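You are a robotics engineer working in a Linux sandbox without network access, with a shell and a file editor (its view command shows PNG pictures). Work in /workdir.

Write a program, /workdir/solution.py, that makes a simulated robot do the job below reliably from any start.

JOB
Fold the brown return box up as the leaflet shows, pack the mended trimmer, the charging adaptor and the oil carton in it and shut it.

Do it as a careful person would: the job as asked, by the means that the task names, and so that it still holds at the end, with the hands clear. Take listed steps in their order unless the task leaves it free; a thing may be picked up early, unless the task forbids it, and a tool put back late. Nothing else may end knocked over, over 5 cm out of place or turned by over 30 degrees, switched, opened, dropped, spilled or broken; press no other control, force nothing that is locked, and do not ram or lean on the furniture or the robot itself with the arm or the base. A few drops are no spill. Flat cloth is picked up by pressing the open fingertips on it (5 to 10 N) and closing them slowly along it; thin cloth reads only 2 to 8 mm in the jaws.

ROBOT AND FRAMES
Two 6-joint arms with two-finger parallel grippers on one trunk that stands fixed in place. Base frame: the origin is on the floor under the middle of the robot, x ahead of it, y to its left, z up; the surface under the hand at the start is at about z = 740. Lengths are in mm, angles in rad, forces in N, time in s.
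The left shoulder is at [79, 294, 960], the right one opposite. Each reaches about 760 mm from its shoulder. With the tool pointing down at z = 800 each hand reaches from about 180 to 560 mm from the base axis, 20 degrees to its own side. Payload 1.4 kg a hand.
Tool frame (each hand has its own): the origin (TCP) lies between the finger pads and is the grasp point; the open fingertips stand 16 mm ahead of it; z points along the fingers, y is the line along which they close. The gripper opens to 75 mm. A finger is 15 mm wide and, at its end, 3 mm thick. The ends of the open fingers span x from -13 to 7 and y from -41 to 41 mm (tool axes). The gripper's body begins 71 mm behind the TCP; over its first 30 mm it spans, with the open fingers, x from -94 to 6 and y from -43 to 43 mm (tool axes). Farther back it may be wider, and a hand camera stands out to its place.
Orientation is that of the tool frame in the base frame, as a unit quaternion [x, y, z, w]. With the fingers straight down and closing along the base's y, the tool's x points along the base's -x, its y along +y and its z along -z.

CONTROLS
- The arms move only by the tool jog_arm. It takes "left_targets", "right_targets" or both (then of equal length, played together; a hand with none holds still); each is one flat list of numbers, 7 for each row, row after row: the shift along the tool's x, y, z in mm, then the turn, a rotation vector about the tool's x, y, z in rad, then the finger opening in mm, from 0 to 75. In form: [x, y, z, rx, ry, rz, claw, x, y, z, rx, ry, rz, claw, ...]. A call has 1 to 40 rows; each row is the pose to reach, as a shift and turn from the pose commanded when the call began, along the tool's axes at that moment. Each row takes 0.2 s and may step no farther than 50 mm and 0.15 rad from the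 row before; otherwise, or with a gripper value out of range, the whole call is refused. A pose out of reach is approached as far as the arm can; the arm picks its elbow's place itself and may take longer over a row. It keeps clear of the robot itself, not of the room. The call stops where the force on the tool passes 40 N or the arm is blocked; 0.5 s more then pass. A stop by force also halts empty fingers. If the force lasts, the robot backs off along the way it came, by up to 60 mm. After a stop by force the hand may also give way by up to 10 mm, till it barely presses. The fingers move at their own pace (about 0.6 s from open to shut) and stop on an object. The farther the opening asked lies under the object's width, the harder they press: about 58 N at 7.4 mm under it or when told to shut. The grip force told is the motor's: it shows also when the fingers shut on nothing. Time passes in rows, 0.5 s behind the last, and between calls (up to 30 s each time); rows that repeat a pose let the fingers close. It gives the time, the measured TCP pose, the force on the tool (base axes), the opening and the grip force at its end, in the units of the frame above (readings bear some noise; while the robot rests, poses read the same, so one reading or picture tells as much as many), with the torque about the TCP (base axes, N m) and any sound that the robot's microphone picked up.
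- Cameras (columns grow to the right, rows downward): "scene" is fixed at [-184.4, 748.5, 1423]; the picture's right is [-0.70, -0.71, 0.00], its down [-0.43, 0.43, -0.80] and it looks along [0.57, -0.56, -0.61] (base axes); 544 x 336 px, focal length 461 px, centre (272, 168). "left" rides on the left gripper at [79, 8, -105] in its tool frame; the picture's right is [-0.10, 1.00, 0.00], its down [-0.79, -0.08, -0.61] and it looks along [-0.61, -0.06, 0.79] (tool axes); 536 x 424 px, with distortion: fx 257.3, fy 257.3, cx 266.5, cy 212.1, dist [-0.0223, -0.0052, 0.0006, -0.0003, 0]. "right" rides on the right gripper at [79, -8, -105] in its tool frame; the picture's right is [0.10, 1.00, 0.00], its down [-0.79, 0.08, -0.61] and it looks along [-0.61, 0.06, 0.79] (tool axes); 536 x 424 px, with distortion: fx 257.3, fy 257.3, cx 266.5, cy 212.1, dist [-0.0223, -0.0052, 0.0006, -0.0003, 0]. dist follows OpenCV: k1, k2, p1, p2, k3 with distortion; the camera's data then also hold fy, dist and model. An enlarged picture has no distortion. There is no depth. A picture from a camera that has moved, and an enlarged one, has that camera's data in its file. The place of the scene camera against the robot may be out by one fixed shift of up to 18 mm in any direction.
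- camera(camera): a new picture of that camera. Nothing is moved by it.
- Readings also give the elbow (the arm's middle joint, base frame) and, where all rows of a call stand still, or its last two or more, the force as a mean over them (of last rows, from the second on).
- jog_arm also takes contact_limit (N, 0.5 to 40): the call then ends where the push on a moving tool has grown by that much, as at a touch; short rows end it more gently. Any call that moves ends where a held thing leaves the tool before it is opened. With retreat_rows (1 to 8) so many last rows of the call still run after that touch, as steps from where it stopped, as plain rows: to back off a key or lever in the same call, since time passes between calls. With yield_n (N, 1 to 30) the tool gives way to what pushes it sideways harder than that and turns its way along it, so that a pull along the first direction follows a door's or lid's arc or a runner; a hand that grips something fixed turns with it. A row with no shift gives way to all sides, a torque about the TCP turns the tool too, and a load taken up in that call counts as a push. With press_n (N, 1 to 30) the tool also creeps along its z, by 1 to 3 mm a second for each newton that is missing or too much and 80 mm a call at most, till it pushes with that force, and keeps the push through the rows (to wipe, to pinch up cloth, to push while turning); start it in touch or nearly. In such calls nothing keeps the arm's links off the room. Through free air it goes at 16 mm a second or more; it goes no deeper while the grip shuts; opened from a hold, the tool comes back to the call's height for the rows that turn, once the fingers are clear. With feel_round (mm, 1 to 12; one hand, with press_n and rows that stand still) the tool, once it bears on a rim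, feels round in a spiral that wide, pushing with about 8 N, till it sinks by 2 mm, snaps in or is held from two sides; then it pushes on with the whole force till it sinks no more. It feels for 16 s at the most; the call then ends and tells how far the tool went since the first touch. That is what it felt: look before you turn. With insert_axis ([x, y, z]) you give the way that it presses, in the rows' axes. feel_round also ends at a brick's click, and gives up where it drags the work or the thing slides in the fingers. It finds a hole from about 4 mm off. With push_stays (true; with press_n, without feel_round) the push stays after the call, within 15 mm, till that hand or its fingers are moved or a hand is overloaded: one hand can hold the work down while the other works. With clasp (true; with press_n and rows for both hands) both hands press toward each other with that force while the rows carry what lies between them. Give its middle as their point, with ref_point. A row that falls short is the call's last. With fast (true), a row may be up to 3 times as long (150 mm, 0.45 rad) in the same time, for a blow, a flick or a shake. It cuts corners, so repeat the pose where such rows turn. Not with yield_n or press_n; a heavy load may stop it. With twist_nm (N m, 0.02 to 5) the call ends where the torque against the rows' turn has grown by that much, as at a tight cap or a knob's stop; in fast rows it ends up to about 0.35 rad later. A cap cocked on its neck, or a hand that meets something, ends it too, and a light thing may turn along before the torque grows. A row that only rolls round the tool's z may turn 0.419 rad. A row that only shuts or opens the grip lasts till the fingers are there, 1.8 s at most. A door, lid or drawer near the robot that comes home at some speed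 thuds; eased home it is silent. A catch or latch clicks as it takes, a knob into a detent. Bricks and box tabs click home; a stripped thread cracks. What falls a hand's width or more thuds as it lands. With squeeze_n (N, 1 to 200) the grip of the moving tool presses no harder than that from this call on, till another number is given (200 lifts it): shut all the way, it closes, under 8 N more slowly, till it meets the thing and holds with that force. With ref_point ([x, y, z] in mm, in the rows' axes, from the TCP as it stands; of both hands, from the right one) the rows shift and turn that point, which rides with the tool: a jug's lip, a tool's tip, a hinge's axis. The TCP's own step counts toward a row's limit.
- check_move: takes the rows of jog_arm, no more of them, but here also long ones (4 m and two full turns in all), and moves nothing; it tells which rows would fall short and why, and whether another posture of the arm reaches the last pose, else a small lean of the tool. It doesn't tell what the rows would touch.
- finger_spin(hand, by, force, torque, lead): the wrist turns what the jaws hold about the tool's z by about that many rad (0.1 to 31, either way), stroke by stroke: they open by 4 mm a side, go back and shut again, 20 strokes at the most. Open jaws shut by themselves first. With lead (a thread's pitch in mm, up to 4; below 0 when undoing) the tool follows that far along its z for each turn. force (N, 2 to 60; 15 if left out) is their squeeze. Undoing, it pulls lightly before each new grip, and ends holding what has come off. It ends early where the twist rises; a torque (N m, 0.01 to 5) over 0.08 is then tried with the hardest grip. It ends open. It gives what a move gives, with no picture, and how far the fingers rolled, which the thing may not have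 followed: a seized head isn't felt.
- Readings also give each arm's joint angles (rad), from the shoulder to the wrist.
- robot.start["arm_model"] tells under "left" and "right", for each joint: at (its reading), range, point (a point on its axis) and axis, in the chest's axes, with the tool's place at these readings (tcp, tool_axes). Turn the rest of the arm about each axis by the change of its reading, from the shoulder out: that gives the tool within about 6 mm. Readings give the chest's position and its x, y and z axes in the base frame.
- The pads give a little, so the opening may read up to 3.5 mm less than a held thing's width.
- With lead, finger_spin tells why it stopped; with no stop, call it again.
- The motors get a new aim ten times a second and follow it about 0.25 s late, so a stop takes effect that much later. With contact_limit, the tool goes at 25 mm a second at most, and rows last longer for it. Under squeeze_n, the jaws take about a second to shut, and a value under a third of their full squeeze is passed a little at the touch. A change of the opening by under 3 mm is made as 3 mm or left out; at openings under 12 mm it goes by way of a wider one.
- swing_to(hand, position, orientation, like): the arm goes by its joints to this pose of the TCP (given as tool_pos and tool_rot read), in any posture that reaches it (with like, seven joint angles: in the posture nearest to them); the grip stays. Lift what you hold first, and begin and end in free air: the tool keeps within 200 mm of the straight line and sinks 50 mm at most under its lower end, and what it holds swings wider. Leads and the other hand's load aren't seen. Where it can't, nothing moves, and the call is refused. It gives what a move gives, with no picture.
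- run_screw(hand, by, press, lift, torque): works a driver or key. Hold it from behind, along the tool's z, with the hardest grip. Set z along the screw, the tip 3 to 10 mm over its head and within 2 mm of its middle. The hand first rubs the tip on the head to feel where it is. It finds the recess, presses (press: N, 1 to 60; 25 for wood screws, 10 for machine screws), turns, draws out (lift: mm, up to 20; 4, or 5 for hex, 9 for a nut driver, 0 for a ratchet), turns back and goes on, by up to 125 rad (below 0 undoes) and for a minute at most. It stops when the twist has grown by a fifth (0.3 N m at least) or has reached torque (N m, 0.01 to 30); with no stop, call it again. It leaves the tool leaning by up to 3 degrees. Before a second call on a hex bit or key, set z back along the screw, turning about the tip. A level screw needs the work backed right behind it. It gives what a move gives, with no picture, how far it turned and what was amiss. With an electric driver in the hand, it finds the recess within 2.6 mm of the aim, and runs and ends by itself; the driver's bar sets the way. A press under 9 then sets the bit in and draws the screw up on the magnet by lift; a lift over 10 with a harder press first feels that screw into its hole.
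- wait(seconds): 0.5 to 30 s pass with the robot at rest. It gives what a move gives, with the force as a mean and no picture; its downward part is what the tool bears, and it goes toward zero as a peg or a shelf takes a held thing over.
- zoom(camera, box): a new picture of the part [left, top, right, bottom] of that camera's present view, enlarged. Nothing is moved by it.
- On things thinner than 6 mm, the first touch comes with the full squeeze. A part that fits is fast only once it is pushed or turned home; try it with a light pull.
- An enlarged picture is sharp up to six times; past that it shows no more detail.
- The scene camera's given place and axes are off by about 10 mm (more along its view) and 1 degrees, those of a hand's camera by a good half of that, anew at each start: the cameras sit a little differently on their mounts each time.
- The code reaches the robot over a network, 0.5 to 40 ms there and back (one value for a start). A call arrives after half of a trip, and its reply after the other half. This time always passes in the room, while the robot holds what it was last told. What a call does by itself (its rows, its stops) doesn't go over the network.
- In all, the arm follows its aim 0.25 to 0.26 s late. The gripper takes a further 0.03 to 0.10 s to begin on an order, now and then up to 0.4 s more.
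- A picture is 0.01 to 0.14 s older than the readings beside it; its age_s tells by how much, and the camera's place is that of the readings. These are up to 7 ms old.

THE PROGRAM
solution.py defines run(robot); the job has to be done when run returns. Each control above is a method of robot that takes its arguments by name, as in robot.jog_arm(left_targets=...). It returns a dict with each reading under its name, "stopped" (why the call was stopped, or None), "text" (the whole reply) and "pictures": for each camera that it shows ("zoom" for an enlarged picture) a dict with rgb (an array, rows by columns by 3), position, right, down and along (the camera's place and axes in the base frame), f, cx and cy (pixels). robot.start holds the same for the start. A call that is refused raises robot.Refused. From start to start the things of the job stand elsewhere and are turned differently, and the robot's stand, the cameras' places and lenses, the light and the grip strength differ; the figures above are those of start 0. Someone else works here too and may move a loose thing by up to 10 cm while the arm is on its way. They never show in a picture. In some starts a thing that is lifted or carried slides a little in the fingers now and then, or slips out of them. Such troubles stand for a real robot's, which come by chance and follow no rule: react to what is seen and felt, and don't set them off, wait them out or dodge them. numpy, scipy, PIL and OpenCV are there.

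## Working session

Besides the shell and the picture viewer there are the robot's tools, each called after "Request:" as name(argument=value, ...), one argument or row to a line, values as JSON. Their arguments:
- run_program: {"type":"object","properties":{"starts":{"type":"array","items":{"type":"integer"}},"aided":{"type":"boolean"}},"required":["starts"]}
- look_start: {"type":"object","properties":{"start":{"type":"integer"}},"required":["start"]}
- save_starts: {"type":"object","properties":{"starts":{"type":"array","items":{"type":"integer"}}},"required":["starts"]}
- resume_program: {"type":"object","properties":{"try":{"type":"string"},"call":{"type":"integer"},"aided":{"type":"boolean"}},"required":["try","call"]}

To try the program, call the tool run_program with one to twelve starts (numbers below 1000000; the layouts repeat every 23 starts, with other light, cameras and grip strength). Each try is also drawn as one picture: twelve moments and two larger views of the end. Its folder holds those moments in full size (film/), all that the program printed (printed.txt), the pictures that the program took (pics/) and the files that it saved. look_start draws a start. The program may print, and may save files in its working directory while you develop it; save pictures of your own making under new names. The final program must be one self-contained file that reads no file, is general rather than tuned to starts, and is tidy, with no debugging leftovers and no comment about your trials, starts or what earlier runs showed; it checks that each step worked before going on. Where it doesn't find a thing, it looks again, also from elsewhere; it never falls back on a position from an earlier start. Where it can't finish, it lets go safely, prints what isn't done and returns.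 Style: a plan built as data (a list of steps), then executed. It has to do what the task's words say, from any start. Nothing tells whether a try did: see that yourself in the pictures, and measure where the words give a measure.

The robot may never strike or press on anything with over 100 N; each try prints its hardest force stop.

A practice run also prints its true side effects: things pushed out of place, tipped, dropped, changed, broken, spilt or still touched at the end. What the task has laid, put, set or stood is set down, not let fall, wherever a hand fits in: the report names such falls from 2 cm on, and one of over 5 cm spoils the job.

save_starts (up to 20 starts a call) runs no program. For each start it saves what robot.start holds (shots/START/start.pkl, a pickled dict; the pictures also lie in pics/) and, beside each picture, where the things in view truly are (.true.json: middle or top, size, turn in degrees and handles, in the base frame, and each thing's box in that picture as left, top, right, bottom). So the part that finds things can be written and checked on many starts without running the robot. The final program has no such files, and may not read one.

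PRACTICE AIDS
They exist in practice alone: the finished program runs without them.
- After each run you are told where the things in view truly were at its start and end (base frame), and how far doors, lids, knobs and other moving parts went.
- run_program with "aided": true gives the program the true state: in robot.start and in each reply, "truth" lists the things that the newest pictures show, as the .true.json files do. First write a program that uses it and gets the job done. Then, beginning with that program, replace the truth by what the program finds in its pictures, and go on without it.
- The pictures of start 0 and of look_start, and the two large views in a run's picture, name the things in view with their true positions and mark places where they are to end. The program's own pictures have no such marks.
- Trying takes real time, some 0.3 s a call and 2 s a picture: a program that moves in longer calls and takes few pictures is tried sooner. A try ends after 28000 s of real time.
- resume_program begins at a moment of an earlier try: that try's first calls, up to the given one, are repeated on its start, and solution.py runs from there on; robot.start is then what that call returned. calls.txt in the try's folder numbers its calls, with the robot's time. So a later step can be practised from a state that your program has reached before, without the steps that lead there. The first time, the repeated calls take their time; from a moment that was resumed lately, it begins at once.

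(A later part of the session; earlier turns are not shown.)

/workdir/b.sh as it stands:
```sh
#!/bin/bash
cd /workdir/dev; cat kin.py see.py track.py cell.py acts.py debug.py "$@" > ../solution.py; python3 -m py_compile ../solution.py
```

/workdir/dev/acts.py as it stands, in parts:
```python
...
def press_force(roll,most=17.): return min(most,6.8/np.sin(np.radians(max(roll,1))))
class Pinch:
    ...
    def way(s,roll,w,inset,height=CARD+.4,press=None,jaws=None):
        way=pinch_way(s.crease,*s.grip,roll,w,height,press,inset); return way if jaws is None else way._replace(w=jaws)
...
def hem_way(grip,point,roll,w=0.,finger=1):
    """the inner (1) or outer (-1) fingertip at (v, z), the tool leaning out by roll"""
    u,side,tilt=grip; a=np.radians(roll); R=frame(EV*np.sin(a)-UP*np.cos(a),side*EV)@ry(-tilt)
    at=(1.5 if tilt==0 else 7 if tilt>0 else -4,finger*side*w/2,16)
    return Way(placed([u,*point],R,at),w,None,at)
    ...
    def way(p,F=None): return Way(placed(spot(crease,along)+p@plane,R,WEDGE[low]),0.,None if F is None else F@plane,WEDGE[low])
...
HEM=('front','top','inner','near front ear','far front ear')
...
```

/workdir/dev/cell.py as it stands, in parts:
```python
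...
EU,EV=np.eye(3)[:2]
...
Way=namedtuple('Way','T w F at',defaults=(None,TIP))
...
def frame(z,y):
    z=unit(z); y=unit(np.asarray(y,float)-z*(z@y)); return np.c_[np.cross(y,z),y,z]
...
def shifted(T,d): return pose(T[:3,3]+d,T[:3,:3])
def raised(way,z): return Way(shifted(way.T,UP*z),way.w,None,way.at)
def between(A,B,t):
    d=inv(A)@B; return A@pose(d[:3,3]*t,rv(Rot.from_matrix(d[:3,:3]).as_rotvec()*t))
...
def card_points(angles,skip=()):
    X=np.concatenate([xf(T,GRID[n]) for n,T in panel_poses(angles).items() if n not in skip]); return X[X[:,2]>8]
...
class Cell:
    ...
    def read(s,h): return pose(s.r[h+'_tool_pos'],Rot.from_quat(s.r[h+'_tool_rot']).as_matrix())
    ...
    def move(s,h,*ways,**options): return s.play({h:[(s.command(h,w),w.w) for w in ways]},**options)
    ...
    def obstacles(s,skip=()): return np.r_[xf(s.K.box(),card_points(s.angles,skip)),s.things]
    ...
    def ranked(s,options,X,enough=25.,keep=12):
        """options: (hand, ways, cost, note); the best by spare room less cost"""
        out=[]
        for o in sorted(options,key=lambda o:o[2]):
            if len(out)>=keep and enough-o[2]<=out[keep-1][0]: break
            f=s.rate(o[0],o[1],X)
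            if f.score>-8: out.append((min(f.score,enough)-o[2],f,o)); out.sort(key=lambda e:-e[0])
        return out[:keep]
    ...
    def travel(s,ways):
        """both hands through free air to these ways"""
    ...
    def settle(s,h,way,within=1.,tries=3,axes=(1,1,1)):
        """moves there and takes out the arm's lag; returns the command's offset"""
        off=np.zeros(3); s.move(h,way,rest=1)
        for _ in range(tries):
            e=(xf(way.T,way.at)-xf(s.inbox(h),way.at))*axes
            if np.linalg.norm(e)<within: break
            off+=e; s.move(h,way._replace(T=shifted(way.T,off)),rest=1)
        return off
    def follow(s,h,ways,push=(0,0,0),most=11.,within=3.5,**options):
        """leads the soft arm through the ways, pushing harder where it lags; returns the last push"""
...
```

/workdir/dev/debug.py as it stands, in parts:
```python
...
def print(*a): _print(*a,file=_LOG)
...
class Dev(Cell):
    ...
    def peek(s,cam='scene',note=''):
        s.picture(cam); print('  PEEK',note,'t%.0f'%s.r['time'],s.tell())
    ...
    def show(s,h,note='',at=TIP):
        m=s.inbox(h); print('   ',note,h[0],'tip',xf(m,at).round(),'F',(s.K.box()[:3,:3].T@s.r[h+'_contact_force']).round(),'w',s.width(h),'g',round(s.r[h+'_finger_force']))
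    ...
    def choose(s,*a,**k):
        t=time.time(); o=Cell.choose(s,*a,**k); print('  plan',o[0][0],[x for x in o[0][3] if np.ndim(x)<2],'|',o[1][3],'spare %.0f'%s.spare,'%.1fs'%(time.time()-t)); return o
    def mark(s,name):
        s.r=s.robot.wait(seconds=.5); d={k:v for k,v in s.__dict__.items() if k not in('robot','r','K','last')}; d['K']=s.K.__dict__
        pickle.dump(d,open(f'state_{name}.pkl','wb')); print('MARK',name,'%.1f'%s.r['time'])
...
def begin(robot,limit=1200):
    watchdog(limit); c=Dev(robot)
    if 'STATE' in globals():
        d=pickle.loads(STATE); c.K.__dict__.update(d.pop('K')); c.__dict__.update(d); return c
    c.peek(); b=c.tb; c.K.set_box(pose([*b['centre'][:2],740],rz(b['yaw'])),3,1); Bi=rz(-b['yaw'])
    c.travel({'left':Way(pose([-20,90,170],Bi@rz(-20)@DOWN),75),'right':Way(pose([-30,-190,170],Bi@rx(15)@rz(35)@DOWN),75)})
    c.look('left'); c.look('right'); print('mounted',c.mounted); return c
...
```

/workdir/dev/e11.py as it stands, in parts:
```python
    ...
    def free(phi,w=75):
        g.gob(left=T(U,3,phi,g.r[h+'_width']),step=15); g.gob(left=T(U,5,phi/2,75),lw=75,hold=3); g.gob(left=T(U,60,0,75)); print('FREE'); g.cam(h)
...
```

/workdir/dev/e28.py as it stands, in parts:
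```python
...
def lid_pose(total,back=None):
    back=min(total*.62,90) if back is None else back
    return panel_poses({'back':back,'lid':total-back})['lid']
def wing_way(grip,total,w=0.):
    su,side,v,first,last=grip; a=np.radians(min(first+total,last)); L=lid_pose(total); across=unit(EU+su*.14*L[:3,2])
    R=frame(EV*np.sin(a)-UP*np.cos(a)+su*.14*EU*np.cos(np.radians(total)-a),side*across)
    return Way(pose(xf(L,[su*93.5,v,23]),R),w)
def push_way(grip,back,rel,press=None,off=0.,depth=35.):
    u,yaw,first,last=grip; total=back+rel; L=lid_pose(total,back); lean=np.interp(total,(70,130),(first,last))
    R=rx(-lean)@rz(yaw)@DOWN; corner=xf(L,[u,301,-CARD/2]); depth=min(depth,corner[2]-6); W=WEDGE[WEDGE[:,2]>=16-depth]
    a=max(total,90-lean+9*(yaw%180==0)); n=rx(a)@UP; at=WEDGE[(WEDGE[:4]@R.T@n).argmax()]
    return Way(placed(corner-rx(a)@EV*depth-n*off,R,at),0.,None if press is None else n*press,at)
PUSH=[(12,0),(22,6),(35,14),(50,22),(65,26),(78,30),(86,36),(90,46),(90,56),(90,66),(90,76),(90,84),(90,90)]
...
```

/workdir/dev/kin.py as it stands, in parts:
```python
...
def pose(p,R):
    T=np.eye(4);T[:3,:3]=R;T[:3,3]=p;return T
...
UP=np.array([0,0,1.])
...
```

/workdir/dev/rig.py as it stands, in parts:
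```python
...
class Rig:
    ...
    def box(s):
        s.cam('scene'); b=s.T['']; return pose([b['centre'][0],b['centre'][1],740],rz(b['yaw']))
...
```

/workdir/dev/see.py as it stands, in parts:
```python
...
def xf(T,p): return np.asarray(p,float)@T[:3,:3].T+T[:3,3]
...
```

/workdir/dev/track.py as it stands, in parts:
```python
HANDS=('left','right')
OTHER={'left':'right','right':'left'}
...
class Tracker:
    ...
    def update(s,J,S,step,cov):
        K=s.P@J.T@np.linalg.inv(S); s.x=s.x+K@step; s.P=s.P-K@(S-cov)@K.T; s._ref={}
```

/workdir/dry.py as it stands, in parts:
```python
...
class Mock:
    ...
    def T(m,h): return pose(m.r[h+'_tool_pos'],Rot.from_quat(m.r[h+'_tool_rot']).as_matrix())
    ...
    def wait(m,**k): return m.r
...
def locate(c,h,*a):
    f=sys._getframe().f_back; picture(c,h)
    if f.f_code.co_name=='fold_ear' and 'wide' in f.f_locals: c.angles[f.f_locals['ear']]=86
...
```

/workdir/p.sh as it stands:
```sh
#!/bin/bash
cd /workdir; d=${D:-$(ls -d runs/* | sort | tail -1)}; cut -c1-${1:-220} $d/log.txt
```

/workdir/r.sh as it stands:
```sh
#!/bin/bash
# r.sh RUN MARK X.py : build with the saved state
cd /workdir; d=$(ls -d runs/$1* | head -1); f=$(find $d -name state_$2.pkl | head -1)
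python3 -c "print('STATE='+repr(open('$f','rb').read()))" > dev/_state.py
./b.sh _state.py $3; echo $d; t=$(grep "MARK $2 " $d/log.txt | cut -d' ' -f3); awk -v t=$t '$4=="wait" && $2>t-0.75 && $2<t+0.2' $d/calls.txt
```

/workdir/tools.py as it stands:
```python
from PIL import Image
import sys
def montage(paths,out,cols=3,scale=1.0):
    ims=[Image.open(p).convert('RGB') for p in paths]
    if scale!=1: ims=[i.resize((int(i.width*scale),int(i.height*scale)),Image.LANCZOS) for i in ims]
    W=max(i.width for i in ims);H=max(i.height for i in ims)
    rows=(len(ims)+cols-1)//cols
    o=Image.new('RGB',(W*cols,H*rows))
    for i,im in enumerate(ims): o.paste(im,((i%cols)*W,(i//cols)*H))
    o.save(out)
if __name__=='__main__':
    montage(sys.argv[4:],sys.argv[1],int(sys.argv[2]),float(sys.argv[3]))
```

```bash
cd /workdir; ./p.sh 170 | grep -v '^\[' | grep -v BAD; cd runs/055_start13/pics; python3 ../../../tools.py ../../../tmp/m.png 3 0.9 $(ls *scene.png | sort -n | tail -11 | head -9)
```

```text
  plan left [1, -1, 235, 0, 48] | ((-62, -4), 90, 36) spare 20 0.7s
    grip l tip [ 97. 233.  13.] F [1. 0. 1.] w 2.6 g 17
  PEEK  t1347 box 404,142,1 y-5 t0 lid=8 back=46
  PEEK  t1350 lid=2 back=18
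  PEEK  t1352 back=16
  PEEK  t1353 
  PEEK  t1353 
MARK lifted 1354.3
(0, 90, 30, 15) 25.72534772698485
  PEEK  t1359 
  PEEK 22+6 push [-0.8 -2.5 -1.3] t1361 lid=5 back=21
  PEEK 35+14 push [-0.9 -1.3  0. ] t1363 lid=10 back=38
  PEEK 50+22 push [-0.8 -1.3  0.4] t1366 lid=13 nbe=87 back=56
  PEEK 65+26 push [-0.8 -0.9  0.5] t1367 nbe=88 back=75
  PEEK 78+30 push [-0.9 -6.  -0.1] t1371 box 407,138,1 y-7 t0 nw=96 back=87
  PEEK  t1377 box 409,126,1 y-15 t0 lid=11 nw=87 back=90 fbe=90
  PEEK 86+36 push [-0.9  0.2  1.4] t1380 box 399,91,1 y-12 t0 back=88
  PEEK 90+46 push [-0.8 -0.7  0.3] t1382 box 396,72,1 y-12 t0 back=90 nbe=90
  PEEK 90+56 push [-0.8 -1.   0.2] t1383 box 392,54,1 y-12 t0 
  PEEK 90+66 push [-0.9 -1.4 -0.1] t1384 box 388,35,1 y-13 t0 lid=8 back=88
  PEEK 90+76 push [-1.  -1.6 -0.2] t1386 box 379,-5,1 y-14 t0 lid=6 back=75 nbe=88
  PEEK 90+84 push [-0.3 -4.2 -6.8] t1389 box 379,-9,1 y-14 t0 
  PEEK 90+90 push [-0.1 -2.2 -7.7] t1392 box 379,-19,1 y-15 t0 back=70 fbe=88
    press l tip [ 15. -44.  67.] F [-0.  3. 12.] w 0.0 g 42
  PEEK  t1394 box 379,-20,1 y-15 t0 lid=20 back=59
  PEEK  t1394 
    press l tip [-10. -20.  26.] F [3. 2. 7.] w 0.0 g 42
  PEEK  t1396 box 371,-26,1 y-13 t0 lid=84 back=-0 nbe=85 fbe=84 inner=102
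  PEEK  t1396 
MARK shut 1396.9
  PEEK  t1400 box 372,-32,1 y-14 t0 lid=54 back=27
  PEEK  t1403 box 372,-33,1 y-14 t0 lid=51 back=37
  PEEK  t1413 
  PEEK  t1413 
```

View /workdir/tmp/m.png

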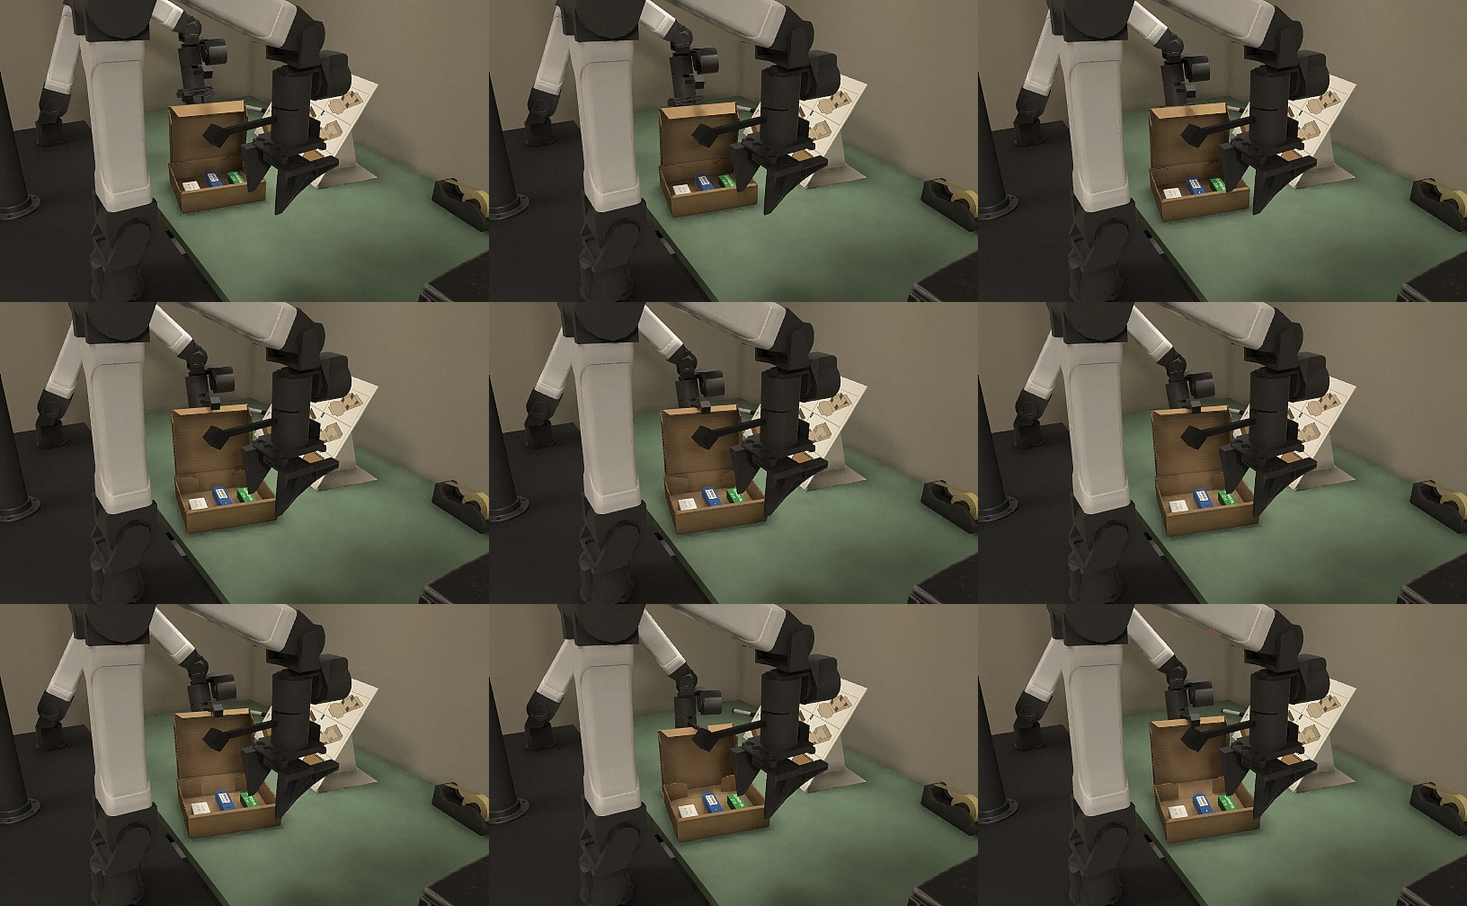

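```bash
cd /workdir; python3 - <<'E'
s=open('dev/e28.py').read()
s=s[:s.index('PUSH=')]+'''PUSH=[(12,0),(22,5),(38,10),(56,14),(74,17),(87,22),(90,34),(90,46),(90,57),(90,67),(90,76),(90,84),(90,90)]
def side_holds():
    options=[]
    for h,su,side,v,lean in product(HANDS,(-1,1),(1,-1),(-35,-50),(42,34,26)):
        a=np.radians(lean); way=Way(pose([su*102.5,v,38],frame(EV*np.sin(a)-UP*np.cos(a),side*EU)),26,-UP*press_force(lean,12),(0,0,0))
        options.append((h,[way,Way(way.T@pose([0,0,-70],np.eye(3)),26)],(42-lean)*.4-(v+35)*.2,(su,side,v,lean)))
    return options
def lift_lid(c):
    options=[]
    for h,su,side,v,last in product(HANDS,(1,-1),(1,-1),(235,220),(48,40,32)):
        grip=(su,side,v,0,last); options.append((h,[wing_way(grip,0,40),wing_way(grip,last),wing_way(grip,last+20),raised(wing_way(grip,0,40),60)],(48-last)*.7+(235-v)*.1,grip))
    (h,ways,_,grip),(o,(hold,above),_,_)=c.choose(options,side_holds(),skip=('near wing','far wing','flap','near','far','near front ear','far front ear'),both=True)
    c.travel({h:ways[-1],o:above}); c.locate(o); free=hold._replace(F=None); off=c.settle(o,Way(between(free.T,above.T,.5),26)); free=free._replace(T=shifted(free.T,off)); c.move(o,free,step=12,rest=1)
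    c.move(o,free._replace(w=0),rest=5,squeeze_n=50); c.move(o,free._replace(w=0,F=hold.F),step=8,rest=1); c.show(o,'hold',(0,0,0))
    c.locate(h); first=wing_way(grip,0,40); off=c.settle(h,raised(first,45)); c.move(h,first._replace(T=shifted(first.T,off)),step=12,rest=1)
    c.move(h,Way(shifted(first.T,off),0),rest=6,squeeze_n=14); c.show(h,'grip')
    top=grip[-1]+20
    c.move(h,*[wing_way(grip,t)._replace(F=lid_pose(t)[:3,2]*np.interp(t,(0,15,90),(0,1,2.2))) for t in np.arange(5,top+1,5)],step=15,rest=10); c.peek()
    c.move(h,*[wing_way(grip,t) for t in np.arange(top,21,-5)],step=15,rest=1); c.peek()
    last=wing_way(grip,22,40); c.move(h,last,rest=3); c.peek(); c.move(h,Way(last.T@pose([0,0,-60],np.eye(3)),40),step=15); c.peek(); c.peek(h); c.holder=o,tuple(free)
def push_lid(c):
    o,hold=c.holder; hold=Way(*hold); h=OTHER[o]; options=[]; b,r=c.angles['back'],c.angles['lid']
    for u,yaw,first,last in product((0,30,-30,60),(0,180,90,-90),(48,42,36,30),(15,5)):
        grip=(u,yaw,first,last); options.append((h,[push_way(grip,b,r,off=15),push_way(grip,86,40),push_way(grip,90,90)],(48-first+9*(yaw%180==0))*.5+abs(u)*.05,grip))
    _,f,(_,ways,_,grip)=c.ranked(options,c.obstacles(('lid','flap','near wing','far wing')))[0]; print(grip,f.score)
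    start=push_way(grip,b,r); start=Way(shifted(start.T,EV*22),0); c.travel({h:Way(start.T@pose([0,0,-70],np.eye(3)),0)}); c.move(h,start,rest=2,squeeze_n=50); c.peek(); push=np.zeros(3)
    for back,rel in PUSH:
        if back+rel<b+r+3: continue
        if back+rel>140 and hold: c.move(o,hold._replace(w=0),step=15); c.move(o,hold,rest=2); c.move(o,Way(hold.T@pose([0,0,-70],np.eye(3)),26)); c.move(o,Way(shifted(hold.T@pose([0,0,-70],np.eye(3)),-EV*90),75)); hold=None; c.peek(o)
        push=c.follow(h,[push_way(grip,back,rel)],push,most=8,within=6,step=12); c.peek(note='%d+%d push %s'%(back,rel,push)); 
    for f in (8,16): c.move(h,push_way(grip,90,90,f),rest=6); c.show(h,'press'); c.peek(); c.peek(o)
    c.pusher=h,grip; c.mark('shut')
    c.move(h,push_way(grip,90,90,off=5),step=5); c.peek(); c.move(h,raised(push_way(grip,90,90),120),step=15); c.peek(); c.r=c.robot.wait(seconds=10); c.peek(); c.peek(h)
def run(robot):
    c=begin(robot); c.tracing=False
    lift_lid(c); 
    if 'DRY' in globals(): c.angles.update(back=16,lid=2)
    c.mark('lifted'); push_lid(c)
'''
open('dev/e28.py','w').write(s)
E
./r.sh 053 packed e28.py; timeout 300 python3 dry.py 13 406 144 -4
```

```text
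runs/053_start13
897 1325.2 s wait
  plan left [1, -1, 235, 0, 48] | (-1, -1, -35, 34) spare 25 0.3s
MARK lifted 0.0
(0, 90, 30, 15) 25.112849158964444
MARK shut 0.0
dry ok 34
```

Request:
resume_program(
  try="053_start13",
  call=897,
  aided=true,
)

```text
start 13: the program ran to its end; ended at 1416 s after 78 calls; force stops 0; side effects: return box lid is still touched; picture: runs/056_start13/film.png
truly, at the start (base frame, mm): brown return box middle [415.0, 76.0, 741.0], turned -4.0 degrees; mended trimmer middle [373.0, -177.0, 752.0], turned -173.0 degrees; brown return box inside top [415.0, 77.0, 743.0], turned -4.0 degrees; charging adaptor middle [474.0, -297.0, 752.0], turned 2.0 degrees; oil carton middle [589.0, -210.0, 752.0], turned 174.0 degrees; brown return box left side middle [288.0, 85.0, 741.0], turned to 0.0 degrees (shut 90.0, open 0.0); brown return box left back ear middle [296.0, 196.0, 741.0], turned to 0.0 degrees (shut 90.0, open 0.0); brown return box left front ear middle [280.0, -28.0, 741.0], turned to -0.0 degrees (shut 90.0, open 0.0); brown return box back wall middle [423.0, 188.0, 741.0], turned to -0.0 degrees (shut 90.0, open 0.0); brown return box front wall middle [407.0, -36.0, 741.0], turned to -0.0 degrees (shut 90.0, open 0.0); brown return box wall top middle [405.0, -65.0, 741.0], turned to -0.0 degrees (shut 90.0, open 0.0); brown return box inner wall middle [403.0, -93.0, 741.0], turned to -0.0 degrees (shut 90.0, open 0.0); brown return box right side middle [542.0, 67.0, 741.0], turned to 0.0 degrees (shut 90.0, open 0.0); brown return box left lid wing middle [314.0, 306.0, 741.0], turned to 0.0 degrees (shut 90.0, open 0.0); brown return box lid middle [430.0, 294.0, 741.0], turned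 to 0.0 degrees (shut 90.0, open 0.0); brown return box right back ear middle [549.0, 178.0, 741.0], turned to 0.0 degrees (shut 90.0, open 0.0)
truly, at the end (base frame, mm): brown return box middle [358.0, 7.0, 741.0], turned -32.0 degrees; mended trimmer middle [363.0, 16.0, 755.0], turned -121.0 degrees; brown return box inside top [359.0, 8.0, 743.0], turned -32.0 degrees; charging adaptor middle [308.0, 45.0, 755.0], turned 60.0 degrees; oil carton middle [414.0, -11.0, 755.0], turned -120.0 degrees; brown return box lid flap middle [401.0, 75.0, 952.0], turned to 97.0 degrees (shut 90.0, open 0.0); brown return box lid middle [411.0, 91.0, 873.0], turned to 12.4 degrees (shut 90.0, open 0.0); brown return box wall top middle [313.0, -64.0, 793.0], turned to 76.7 degrees (shut 90.0, open 0.0); brown return box inner wall middle [315.0, -60.0, 769.0], turned to 102.2 degrees (shut 90.0, open 0.0); brown return box front wall middle [311.0, -66.0, 767.0], turned to 89.6 degrees (shut 90.0, open 0.0); brown return box left side middle [273.0, 61.0, 767.0], turned to 91.4 degrees (shut 90.0, open 0.0); brown return box left lid wing middle [316.0, 129.0, 876.0], turned to 79.2 degrees (shut 90.0, open 0.0); brown return box right lid wing middle [481.0, 24.0, 876.0], turned to 97.0 degrees (shut 90.0, open 0.0); brown return box left back ear middle [342.0, 116.0, 766.0], turned to 89.2 degrees (shut 90.0, open 0.0); brown return box back wall middle [407.0, 85.0, 766.0], turned to 76.5 degrees (shut 90.0, open 0.0); brown return box right side middle [444.0, -48.0, 767.0], turned to 88.6 degrees (shut 90.0, open 0.0)
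truly, parts that move: brown return box left side turns from 90 (shut) to 0 (open) degrees: 0 at the start, 0 to 91.5 on the way, 91.4 at the end; brown return box left back ear turns from 90 (shut) to 0 (open) degrees: 0 at the start, 0 to 90 on the way, 89.2 at the end; brown return box left front ear turns from 90 (shut) to 0 (open) degrees: -0 at the start, -0 to -0 on the way, -0 at the end; brown return box back wall turns from 90 (shut) to 0 (open) degrees: -0 at the start, -0 to 90.5 on the way, 76.5 at the end; brown return box front wall turns from 90 (shut) to 0 (open) degrees: -0 at the start, -0 to 89.6 on the way, 89.6 at the end; brown return box wall top turns from 90 (shut) to 0 (open) degrees: -0 at the start, -0 to 77.2 on the way, 76.7 at the end; brown return box inner wall turns from 90 (shut) to 0 (open) degrees: -0 at the start, -0 to 102.2 on the way, 102.2 at the end; brown return box right side turns from 90 (shut) to 0 (open) degrees: 0 at the start, 0 to 88.6 on the way, 88.6 at the end
```

```bash
cd /workdir; ./p.sh 170 | grep -v '^\[' | grep -v BAD; cd runs/056_start13/pics; python3 ../../../tools.py ../../../tmp/m.png 3 0.9 $(ls *scene.png | sort -n | tail -15 | head -6)
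```

```text
  plan left [1, -1, 235, 0, 48] | (-1, -1, -35, 34) spare 25 0.3s
    hold r tip [-103.  -36.   36.] F [ 0.  1. 11.] w 2.2 g 54
    grip l tip [ 96. 235.  13.] F [-1. -0.  0.] w 2.6 g 16
  PEEK  t1350 box 406,141,2 y-5 t0 lid=9 nbe=86 back=45
  PEEK  t1352 box 406,142,1 y-5 t0 lid=2 back=18
  PEEK  t1354 back=15
  PEEK  t1355 inner=102
  PEEK  t1355 
MARK lifted 1356.5
(0, 90, 30, 15) 26.235642599763978
  PEEK  t1361 
  PEEK 22+5 push [-0.8 -1.7 -1. ] t1364 lid=7 back=21
  PEEK 38+10 push [-1.  -0.8  0.2] t1366 lid=11 back=37
  PEEK 56+14 push [-0.5 -1.2  0.5] t1368 lid=14 back=54 fbe=86
  PEEK 74+17 push [-0.5 -1.1  0.4] t1370 nbe=89 back=76 fbe=88
  PEEK 87+22 push [-0.5 -1.   0.2] t1372 lid=16 back=90 fbe=90
  PEEK 90+34 push [-1.2 -7.7 -1.8] t1375 box 408,134,1 y-8 t0 near=90 lid=20 nw=100
  PEEK 90+46 push [-1.9 -7.5 -1.9] t1378 box 410,127,1 y-11 t0 nw=104
  PEEK  t1385 box 381,44,1 y-36 t0 lid=13 flap=84 nw=79 back=86
  PEEK 90+57 push [-1.1 -0.4  0.6] t1388 box 374,35,1 y-35 t0 back=82
  PEEK 90+67 push [-1.2 -1.1 -0.2] t1389 back=84
  PEEK 90+76 push [-1.3 -1.4 -0.5] t1391 box 364,17,1 y-34 t0 
  PEEK 90+84 push [-1.5 -2.  -1.3] t1392 box 364,16,1 y-34 t0 lid=11 flap=92
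  PEEK 90+90 push [-0.2 -2.9 -7.4] t1395 box 364,15,1 y-34 t0 lid=6 back=89 flap=96
    press l tip [ 12. -47.  66.] F [-0.  3. 14.] w 0.0 g 42
  PEEK  t1397 lid=11 back=85
  PEEK  t1397 
    press l tip [ 14. -40.  62.] F [-2.  3. 18.] w 0.0 g 42
  PEEK  t1399 box 364,14,1 y-34 t0 lid=21 back=75 fbe=88
  PEEK  t1399 
MARK shut 1399.9
  PEEK  t1403 lid=16 back=81
  PEEK  t1406 box 358,7,1 y-32 t0 lid=12 back=76
  PEEK  t1416 
  PEEK  t1416 
```

View /workdir/tmp/m.png

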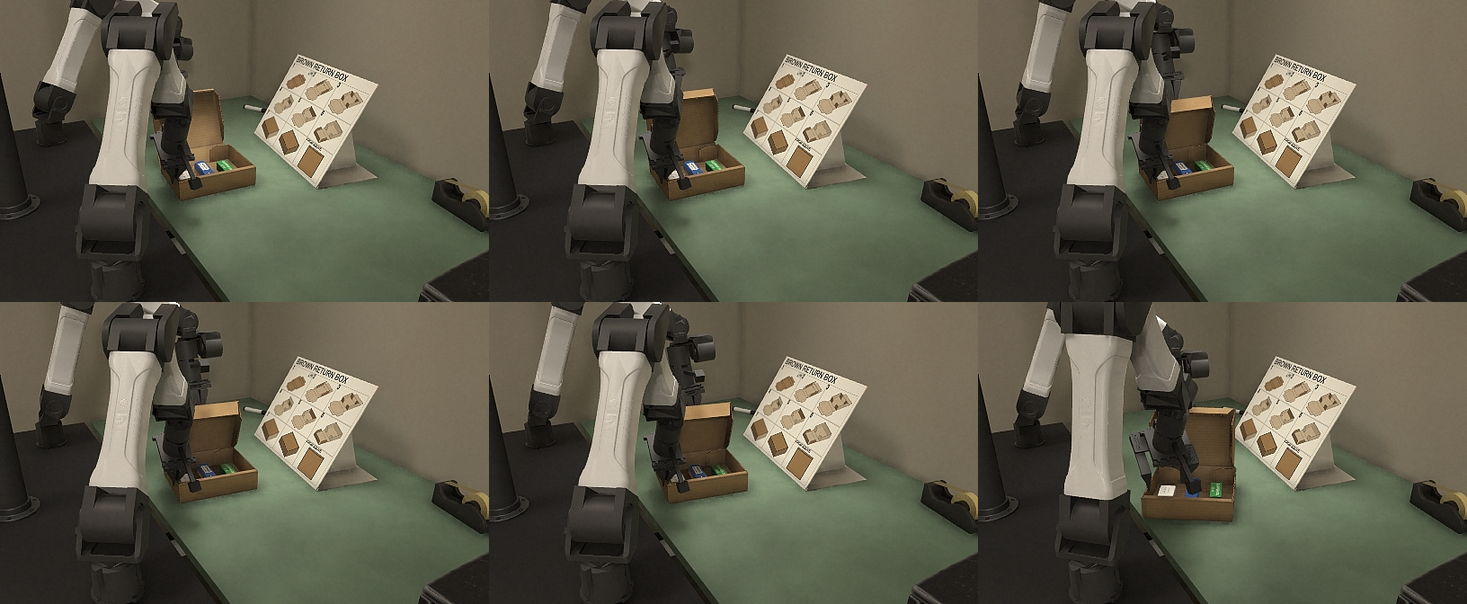

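```bash
cd /workdir; python3 - <<'E'
s=open('dev/e28.py').read()
a=s.index('PUSH='); b=s.index('    c.locate(h); first=wing_way')
s=s[:a]+'''PUSH=[(12,0),(22,5),(38,10),(56,14),(74,17),(87,22),(86,34),(85,46),(87,57),(89,67),(90,76),(90,84),(90,90)]
def rim_holds(c):
    options=[]; X=np.concatenate([xf(c.K.box(),card_points({**c.angles,'back':88,'lid':a},HEM+('near','far'))) for a in (35,45,55,62)])
    for h,u,side,lean,tilt in product(HANDS,(-30,-55,0),(1,-1),(34,27,20),(0,12,-12,24,-24)):
        way=hem_way((u,side,tilt),(-83,55),lean)._replace(F=np.array([0,4.,-15]))
        options.append((h,[way,raised(way,60)],abs(tilt)*.2+abs(lean-27)*.3+abs(u+30)*.05,(u,side,tilt,lean)))
    return [o for _,_,o in c.ranked(options,X,keep=30)]
def lift_lid(c):
    options=[]
    for h,su,side,v,last in product(HANDS,(1,-1),(1,-1),(235,220),(48,40,32)):
        grip=(su,side,v,0,last); options.append((h,[wing_way(grip,0,40),wing_way(grip,last),wing_way(grip,last+20),raised(wing_way(grip,0,40),60)],(48-last)*.7+(235-v)*.1,grip))
    (h,ways,_,grip),(o,(hold,above),_,_)=c.choose(options,rim_holds(c),skip=('near wing','far wing','flap')+HEM,both=True)
    c.travel({h:ways[-1],o:above._replace(w=75)}); c.locate(o); free=hold._replace(F=None); c.move(o,raised(free,30),rest=2,squeeze_n=50); off=c.settle(o,raised(free,8),axes=(1,1,0)); free=free._replace(T=shifted(free.T,off))
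    c.move(o,free,free._replace(F=-UP*8),free._replace(F=hold.F),step=6,rest=1); c.show(o,'hold',hold.at); c.peek(o)
'''+s[b:]
s=s.replace("if back+rel>140 and hold: c.move(o,hold._replace(w=0),step=15); c.move(o,hold,rest=2); c.move(o,Way(hold.T@pose([0,0,-70],np.eye(3)),26)); c.move(o,Way(shifted(hold.T@pose([0,0,-70],np.eye(3)),-EV*90),75)); hold=None; c.peek(o)",
"if back+rel>150 and hold: c.move(o,hold,step=15); c.move(o,Way(hold.T@pose([0,0,-30],np.eye(3)),0),Way(shifted(hold.T@pose([0,0,-60],np.eye(3)),-EV*70),75)); hold=None; c.peek(o)")
open('dev/e28.py','w').write(s)
E
./r.sh 053 packed e28.py; timeout 300 python3 dry.py 13 406 144 -4
```

```text
runs/053_start13
897 1325.2 s wait
  plan left [1, -1, 235, 0, 48] | (-30, 1, 0, 27) spare 25 0.4s
MARK lifted 0.0
(0, 90, 30, 15) 25.112849158964444
MARK shut 0.0
dry ok 31
```

Request:
resume_program(
  try="053_start13",
  call=897,
  aided=true,
)

```text
start 13: the program ran to its end; ended at 1409 s after 72 calls; force stops 0; side effects: none; picture: runs/057_start13/film.png
truly, at the start (base frame, mm): brown return box middle [415.0, 76.0, 741.0], turned -4.0 degrees; mended trimmer middle [373.0, -177.0, 752.0], turned -173.0 degrees; brown return box inside top [415.0, 77.0, 743.0], turned -4.0 degrees; charging adaptor middle [474.0, -297.0, 752.0], turned 2.0 degrees; oil carton middle [589.0, -210.0, 752.0], turned 174.0 degrees; brown return box left side middle [288.0, 85.0, 741.0], turned to 0.0 degrees (shut 90.0, open 0.0); brown return box left back ear middle [296.0, 196.0, 741.0], turned to 0.0 degrees (shut 90.0, open 0.0); brown return box left front ear middle [280.0, -28.0, 741.0], turned to -0.0 degrees (shut 90.0, open 0.0); brown return box back wall middle [423.0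, 188.0, 741.0], turned to -0.0 degrees (shut 90.0, open 0.0); brown return box front wall middle [407.0, -36.0, 741.0], turned to -0.0 degrees (shut 90.0, open 0.0); brown return box wall top middle [405.0, -65.0, 741.0], turned to -0.0 degrees (shut 90.0, open 0.0); brown return box inner wall middle [403.0, -93.0, 741.0], turned to -0.0 degrees (shut 90.0, open 0.0); brown return box right side middle [542.0, 67.0, 741.0], turned to 0.0 degrees (shut 90.0, open 0.0); brown return box left lid wing middle [314.0, 306.0, 741.0], turned to 0.0 degrees (shut 90.0, open 0.0); brown return box lid middle [430.0, 294.0, 741.0], turned to 0.0 degrees (shut 90.0, open 0.0); brown return box right back ear middle [549.0, 178.0, 741.0], turned to 0.0 degrees (shut 90.0, open 0.0)
truly, at the end (base frame, mm): brown return box middle [405.0, 141.0, 741.0], turned -5.0 degrees; mended trimmer middle [404.0, 139.0, 755.0], turned -95.0 degrees; brown return box inside top [405.0, 143.0, 743.0], turned -5.0 degrees; charging adaptor middle [342.0, 142.0, 755.0], turned 84.0 degrees; oil carton middle [461.0, 136.0, 755.0], turned -95.0 degrees; brown return box lid flap middle [410.0, 200.0, 930.0], turned to 99.9 degrees (shut 90.0, open 0.0); brown return box wall top middle [398.0, 58.0, 793.0], turned to 76.3 degrees (shut 90.0, open 0.0); brown return box front wall middle [398.0, 55.0, 767.0], turned to 89.6 degrees (shut 90.0, open 0.0); brown return box inner wall middle [399.0, 62.0, 769.0], turned to 102.6 degrees (shut 90.0, open 0.0); brown return box lid middle [413.0, 240.0, 860.0], turned to 54.6 degrees (shut 90.0, open 0.0); brown return box right lid wing middle [506.0, 212.0, 858.0], turned to 97.2 degrees (shut 90.0, open 0.0); brown return box left lid wing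 middle [317.0, 227.0, 858.0], turned to 97.5 degrees (shut 90.0, open 0.0); brown return box right side middle [507.0, 133.0, 767.0], turned to 89.5 degrees (shut 90.0, open 0.0); brown return box left side middle [304.0, 149.0, 767.0], turned to 89.5 degrees (shut 90.0, open 0.0); brown return box right back ear middle [485.0, 220.0, 767.0], turned to 86.7 degrees (shut 90.0, open 0.0); brown return box left back ear middle [339.0, 232.0, 767.0], turned to 86.7 degrees (shut 90.0, open 0.0)
truly, parts that move: brown return box left side turns from 90 (shut) to 0 (open) degrees: 0 at the start, 0 to 89.5 on the way, 89.5 at the end; brown return box left back ear turns from 90 (shut) to 0 (open) degrees: 0 at the start, 0 to 90 on the way, 86.7 at the end; brown return box left front ear turns from 90 (shut) to 0 (open) degrees: -0 at the start, -0 to 90.8 on the way, 89.6 at the end; brown return box back wall turns from 90 (shut) to 0 (open) degrees: -0 at the start, -0 to 90.5 on the way, 50 at the end; brown return box front wall turns from 90 (shut) to 0 (open) degrees: -0 at the start, -0 to 90.5 on the way, 89.6 at the end; brown return box wall top turns from 90 (shut) to 0 (open) degrees: -0 at the start, -0 to 77.2 on the way, 76.3 at the end; brown return box inner wall turns from 90 (shut) to 0 (open) degrees: -0 at the start, -0 to 102.6 on the way, 102.6 at the end; brown return box right side turns from 90 (shut) to 0 (open) degrees: 0 at the start, 0 to 89.5 on the way, 89.5 at the end
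```

```bash
cd /workdir; ./p.sh 170 | grep -v '^\[' | grep -v BAD; cd runs/057_start13/pics; python3 ../../../tools.py ../../../tmp/m.png 3 0.9 $(ls *scene.png | sort -n | tail -7 | head -4) $(ls *right.png | sort -n | tail -2)
```

```text
  plan left [1, -1, 235, 0, 48] | (-30, 1, 0, 27) spare 25 0.3s
    hold r tip [-32. -85.  49.] F [-1. -3. 13.] w 0.0 g 42
  PEEK  t1338 box 404,143,1 y-4 t0 
    grip l tip [ 98. 233.  11.] F [-1. -0.  0.] w 2.6 g 16
  PEEK  t1352 box 405,144,4 y-5 t2 inner=102 lid=7 back=45
  PEEK  t1355 box 405,144,1 y-5 t0 lid=2 back=19
  PEEK  t1357 back=15
  PEEK  t1358 
  PEEK  t1358 
MARK lifted 1359.4
(0, 90, 30, 15) 26.048005718705383
  PEEK  t1364 
  PEEK 22+5 push [-1.  -2.1 -1.3] t1368 box 405,143,1 y-5 t0 top=77 lid=4 back=25
  PEEK 38+10 push [-0.8 -1.4 -0.7] t1370 lid=9 back=39
  PEEK 56+14 push [-0.5 -1.7  0.2] t1372 lid=12 back=56
  PEEK 74+17 push [-0.6 -1.3  0.3] t1374 box 405,144,1 y-5 t0 back=78
  PEEK 87+22 push [-0.7 -1.1  0.4] t1376 lid=17 back=90
  PEEK 86+34 push [-0.7 -1.1  0.4] t1377 lid=27
  PEEK 85+46 push [-0.6 -1.2 -0. ] t1378 lid=38
  PEEK 87+57 push [-0.5 -1.4 -0.6] t1380 lid=51
  PEEK  t1382 fbe=90
  PEEK 89+67 push [-0.3 -1.6 -1. ] t1384 lid=64
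  PEEK 90+76 push [-0.6 -1.6 -0.9] t1385 box 406,140,1 y-5 t0 lid=75
  PEEK 90+84 push [-0.7 -1.8 -1.2] t1386 lid=83
  PEEK 90+90 push [-1.  -1.8 -1.2] t1388 lid=90
    press l tip [  4. -41.  48.] F [-1. -0.  6.] w 0.0 g 42
  PEEK  t1390 box 405,141,1 y-5 t0 lid=92
  PEEK  t1390 nbe=90
    press l tip [  2. -41.  46.] F [ 1.  0. 15.] w 0.0 g 41
  PEEK  t1392 
  PEEK  t1392 
MARK shut 1392.7
  PEEK  t1396 
  PEEK  t1398 lid=55 fbe=87 nbe=87 back=50
  PEEK  t1409 
  PEEK  t1409 
```

View /workdir/tmp/m.png

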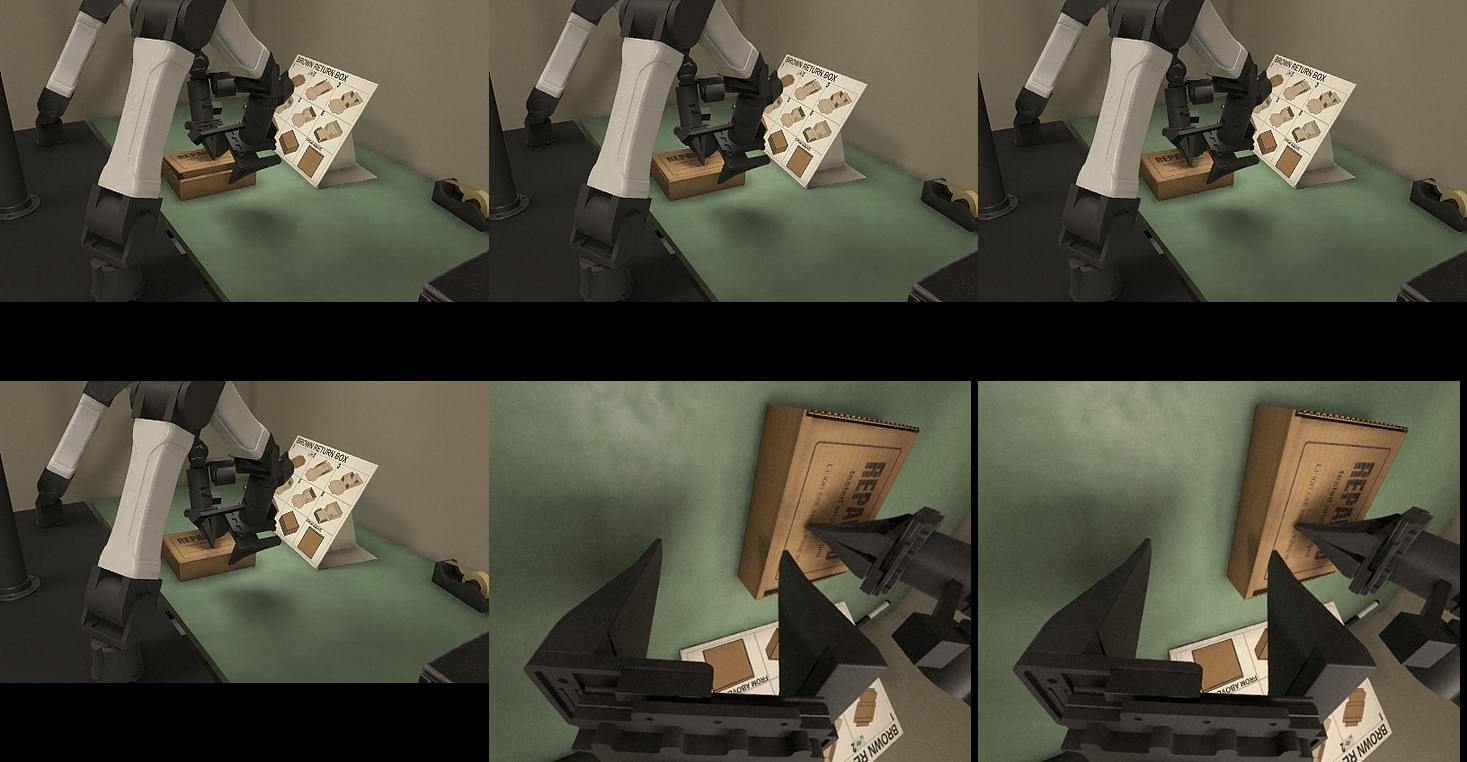

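```bash
cd /workdir; python3 - <<'E'
s=open('dev/e28.py').read()
s=s[:s.index('def run(')]
open('dev/lid.py','w').write(s)
open('dev/e29.py','w').write(s+'''def run(robot):
    c=begin(robot); h,grip=c.pusher
    for _ in range(5): c.r=robot.wait(seconds=30)
    c.move(h,push_way(grip,90,90,off=5),step=5); c.move(h,raised(push_way(grip,90,90),120),push_way(grip,50,50,off=40),step=15); c.peek()
''')
E
./r.sh 057 shut e29.py
```

```text
runs/057_start13
962 1392.7 s wait
```

Request:
resume_program(
  try="057_start13",
  call=962,
  aided=true,
)

```text
start 13: the program ran to its end; ended at 1554 s after 8 calls; force stops 0; side effects: return box flap is still touched; picture: runs/058_start13/film.png
truly, at the start (base frame, mm): brown return box middle [415.0, 76.0, 741.0], turned -4.0 degrees; mended trimmer middle [373.0, -177.0, 752.0], turned -173.0 degrees; brown return box inside top [415.0, 77.0, 743.0], turned -4.0 degrees; charging adaptor middle [474.0, -297.0, 752.0], turned 2.0 degrees; oil carton middle [589.0, -210.0, 752.0], turned 174.0 degrees; brown return box left side middle [288.0, 85.0, 741.0], turned to 0.0 degrees (shut 90.0, open 0.0); brown return box left back ear middle [296.0, 196.0, 741.0], turned to 0.0 degrees (shut 90.0, open 0.0); brown return box left front ear middle [280.0, -28.0, 741.0], turned to -0.0 degrees (shut 90.0, open 0.0); brown return box back wall middle [423.0, 188.0, 741.0], turned to -0.0 degrees (shut 90.0, open 0.0); brown return box front wall middle [407.0, -36.0, 741.0], turned to -0.0 degrees (shut 90.0, open 0.0); brown return box wall top middle [405.0, -65.0, 741.0], turned to -0.0 degrees (shut 90.0, open 0.0); brown return box inner wall middle [403.0, -93.0, 741.0], turned to -0.0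 degrees (shut 90.0, open 0.0); brown return box right side middle [542.0, 67.0, 741.0], turned to 0.0 degrees (shut 90.0, open 0.0); brown return box left lid wing middle [314.0, 306.0, 741.0], turned to 0.0 degrees (shut 90.0, open 0.0); brown return box lid middle [430.0, 294.0, 741.0], turned to 0.0 degrees (shut 90.0, open 0.0); brown return box right back ear middle [549.0, 178.0, 741.0], turned to 0.0 degrees (shut 90.0, open 0.0)
truly, at the end (base frame, mm): brown return box middle [405.0, 142.0, 741.0], turned -5.0 degrees; mended trimmer middle [404.0, 142.0, 755.0], turned -95.0 degrees; brown return box inside top [405.0, 143.0, 743.0], turned -5.0 degrees; charging adaptor middle [341.0, 142.0, 755.0], turned 84.0 degrees; oil carton middle [461.0, 137.0, 755.0], turned -95.0 degrees; brown return box lid flap middle [420.0, 331.0, 913.0], turned to 102.3 degrees (shut 90.0, open 0.0); brown return box lid middle [418.0, 312.0, 836.0], turned to 34.9 degrees (shut 90.0, open 0.0); brown return box right lid wing middle [511.0, 289.0, 848.0], turned to 97.2 degrees (shut 90.0, open 0.0); brown return box left lid wing middle [323.0, 304.0, 848.0], turned to 97.5 degrees (shut 90.0, open 0.0); brown return box wall top middle [398.0, 58.0, 793.0], turned to 75.9 degrees (shut 90.0, open 0.0); brown return box front wall middle [398.0, 55.0, 767.0], turned to 89.6 degrees (shut 90.0, open 0.0); brown return box inner wall middle [399.0, 62.0, 769.0], turned to 103.1 degrees (shut 90.0, open 0.0); brown return box back wall middle [414.0, 251.0, 753.0], turned to 26.4 degrees (shut 90.0, open 0.0); brown return box right back ear middle [485.0, 222.0, 767.0], turned to 84.1 degrees (shut 90.0, open 0.0); brown return box left back ear middle [339.0, 233.0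, 767.0], turned to 84.8 degrees (shut 90.0, open 0.0); brown return box left side middle [303.0, 150.0, 767.0], turned to 89.5 degrees (shut 90.0, open 0.0)
truly, parts that move: brown return box left side turns from 90 (shut) to 0 (open) degrees: 0 at the start, 0 to 89.5 on the way, 89.5 at the end; brown return box left back ear turns from 90 (shut) to 0 (open) degrees: 0 at the start, 0 to 88.6 on the way, 84.8 at the end; brown return box left front ear turns from 90 (shut) to 0 (open) degrees: -0 at the start, -0 to -0 on the way, -0 at the end; brown return box back wall turns from 90 (shut) to 0 (open) degrees: -0 at the start, -0 to 90.5 on the way, 26.4 at the end; brown return box front wall turns from 90 (shut) to 0 (open) degrees: -0 at the start, -0 to 90.5 on the way, 89.6 at the end; brown return box wall top turns from 90 (shut) to 0 (open) degrees: -0 at the start, -0 to 77.2 on the way, 75.9 at the end; brown return box inner wall turns from 90 (shut) to 0 (open) degrees: -0 at the start, -0 to 103.1 on the way, 103.1 at the end; brown return box right side turns from 90 (shut) to 0 (open) degrees: 0 at the start, 0 to 89.5 on the way, 89.5 at the end
```

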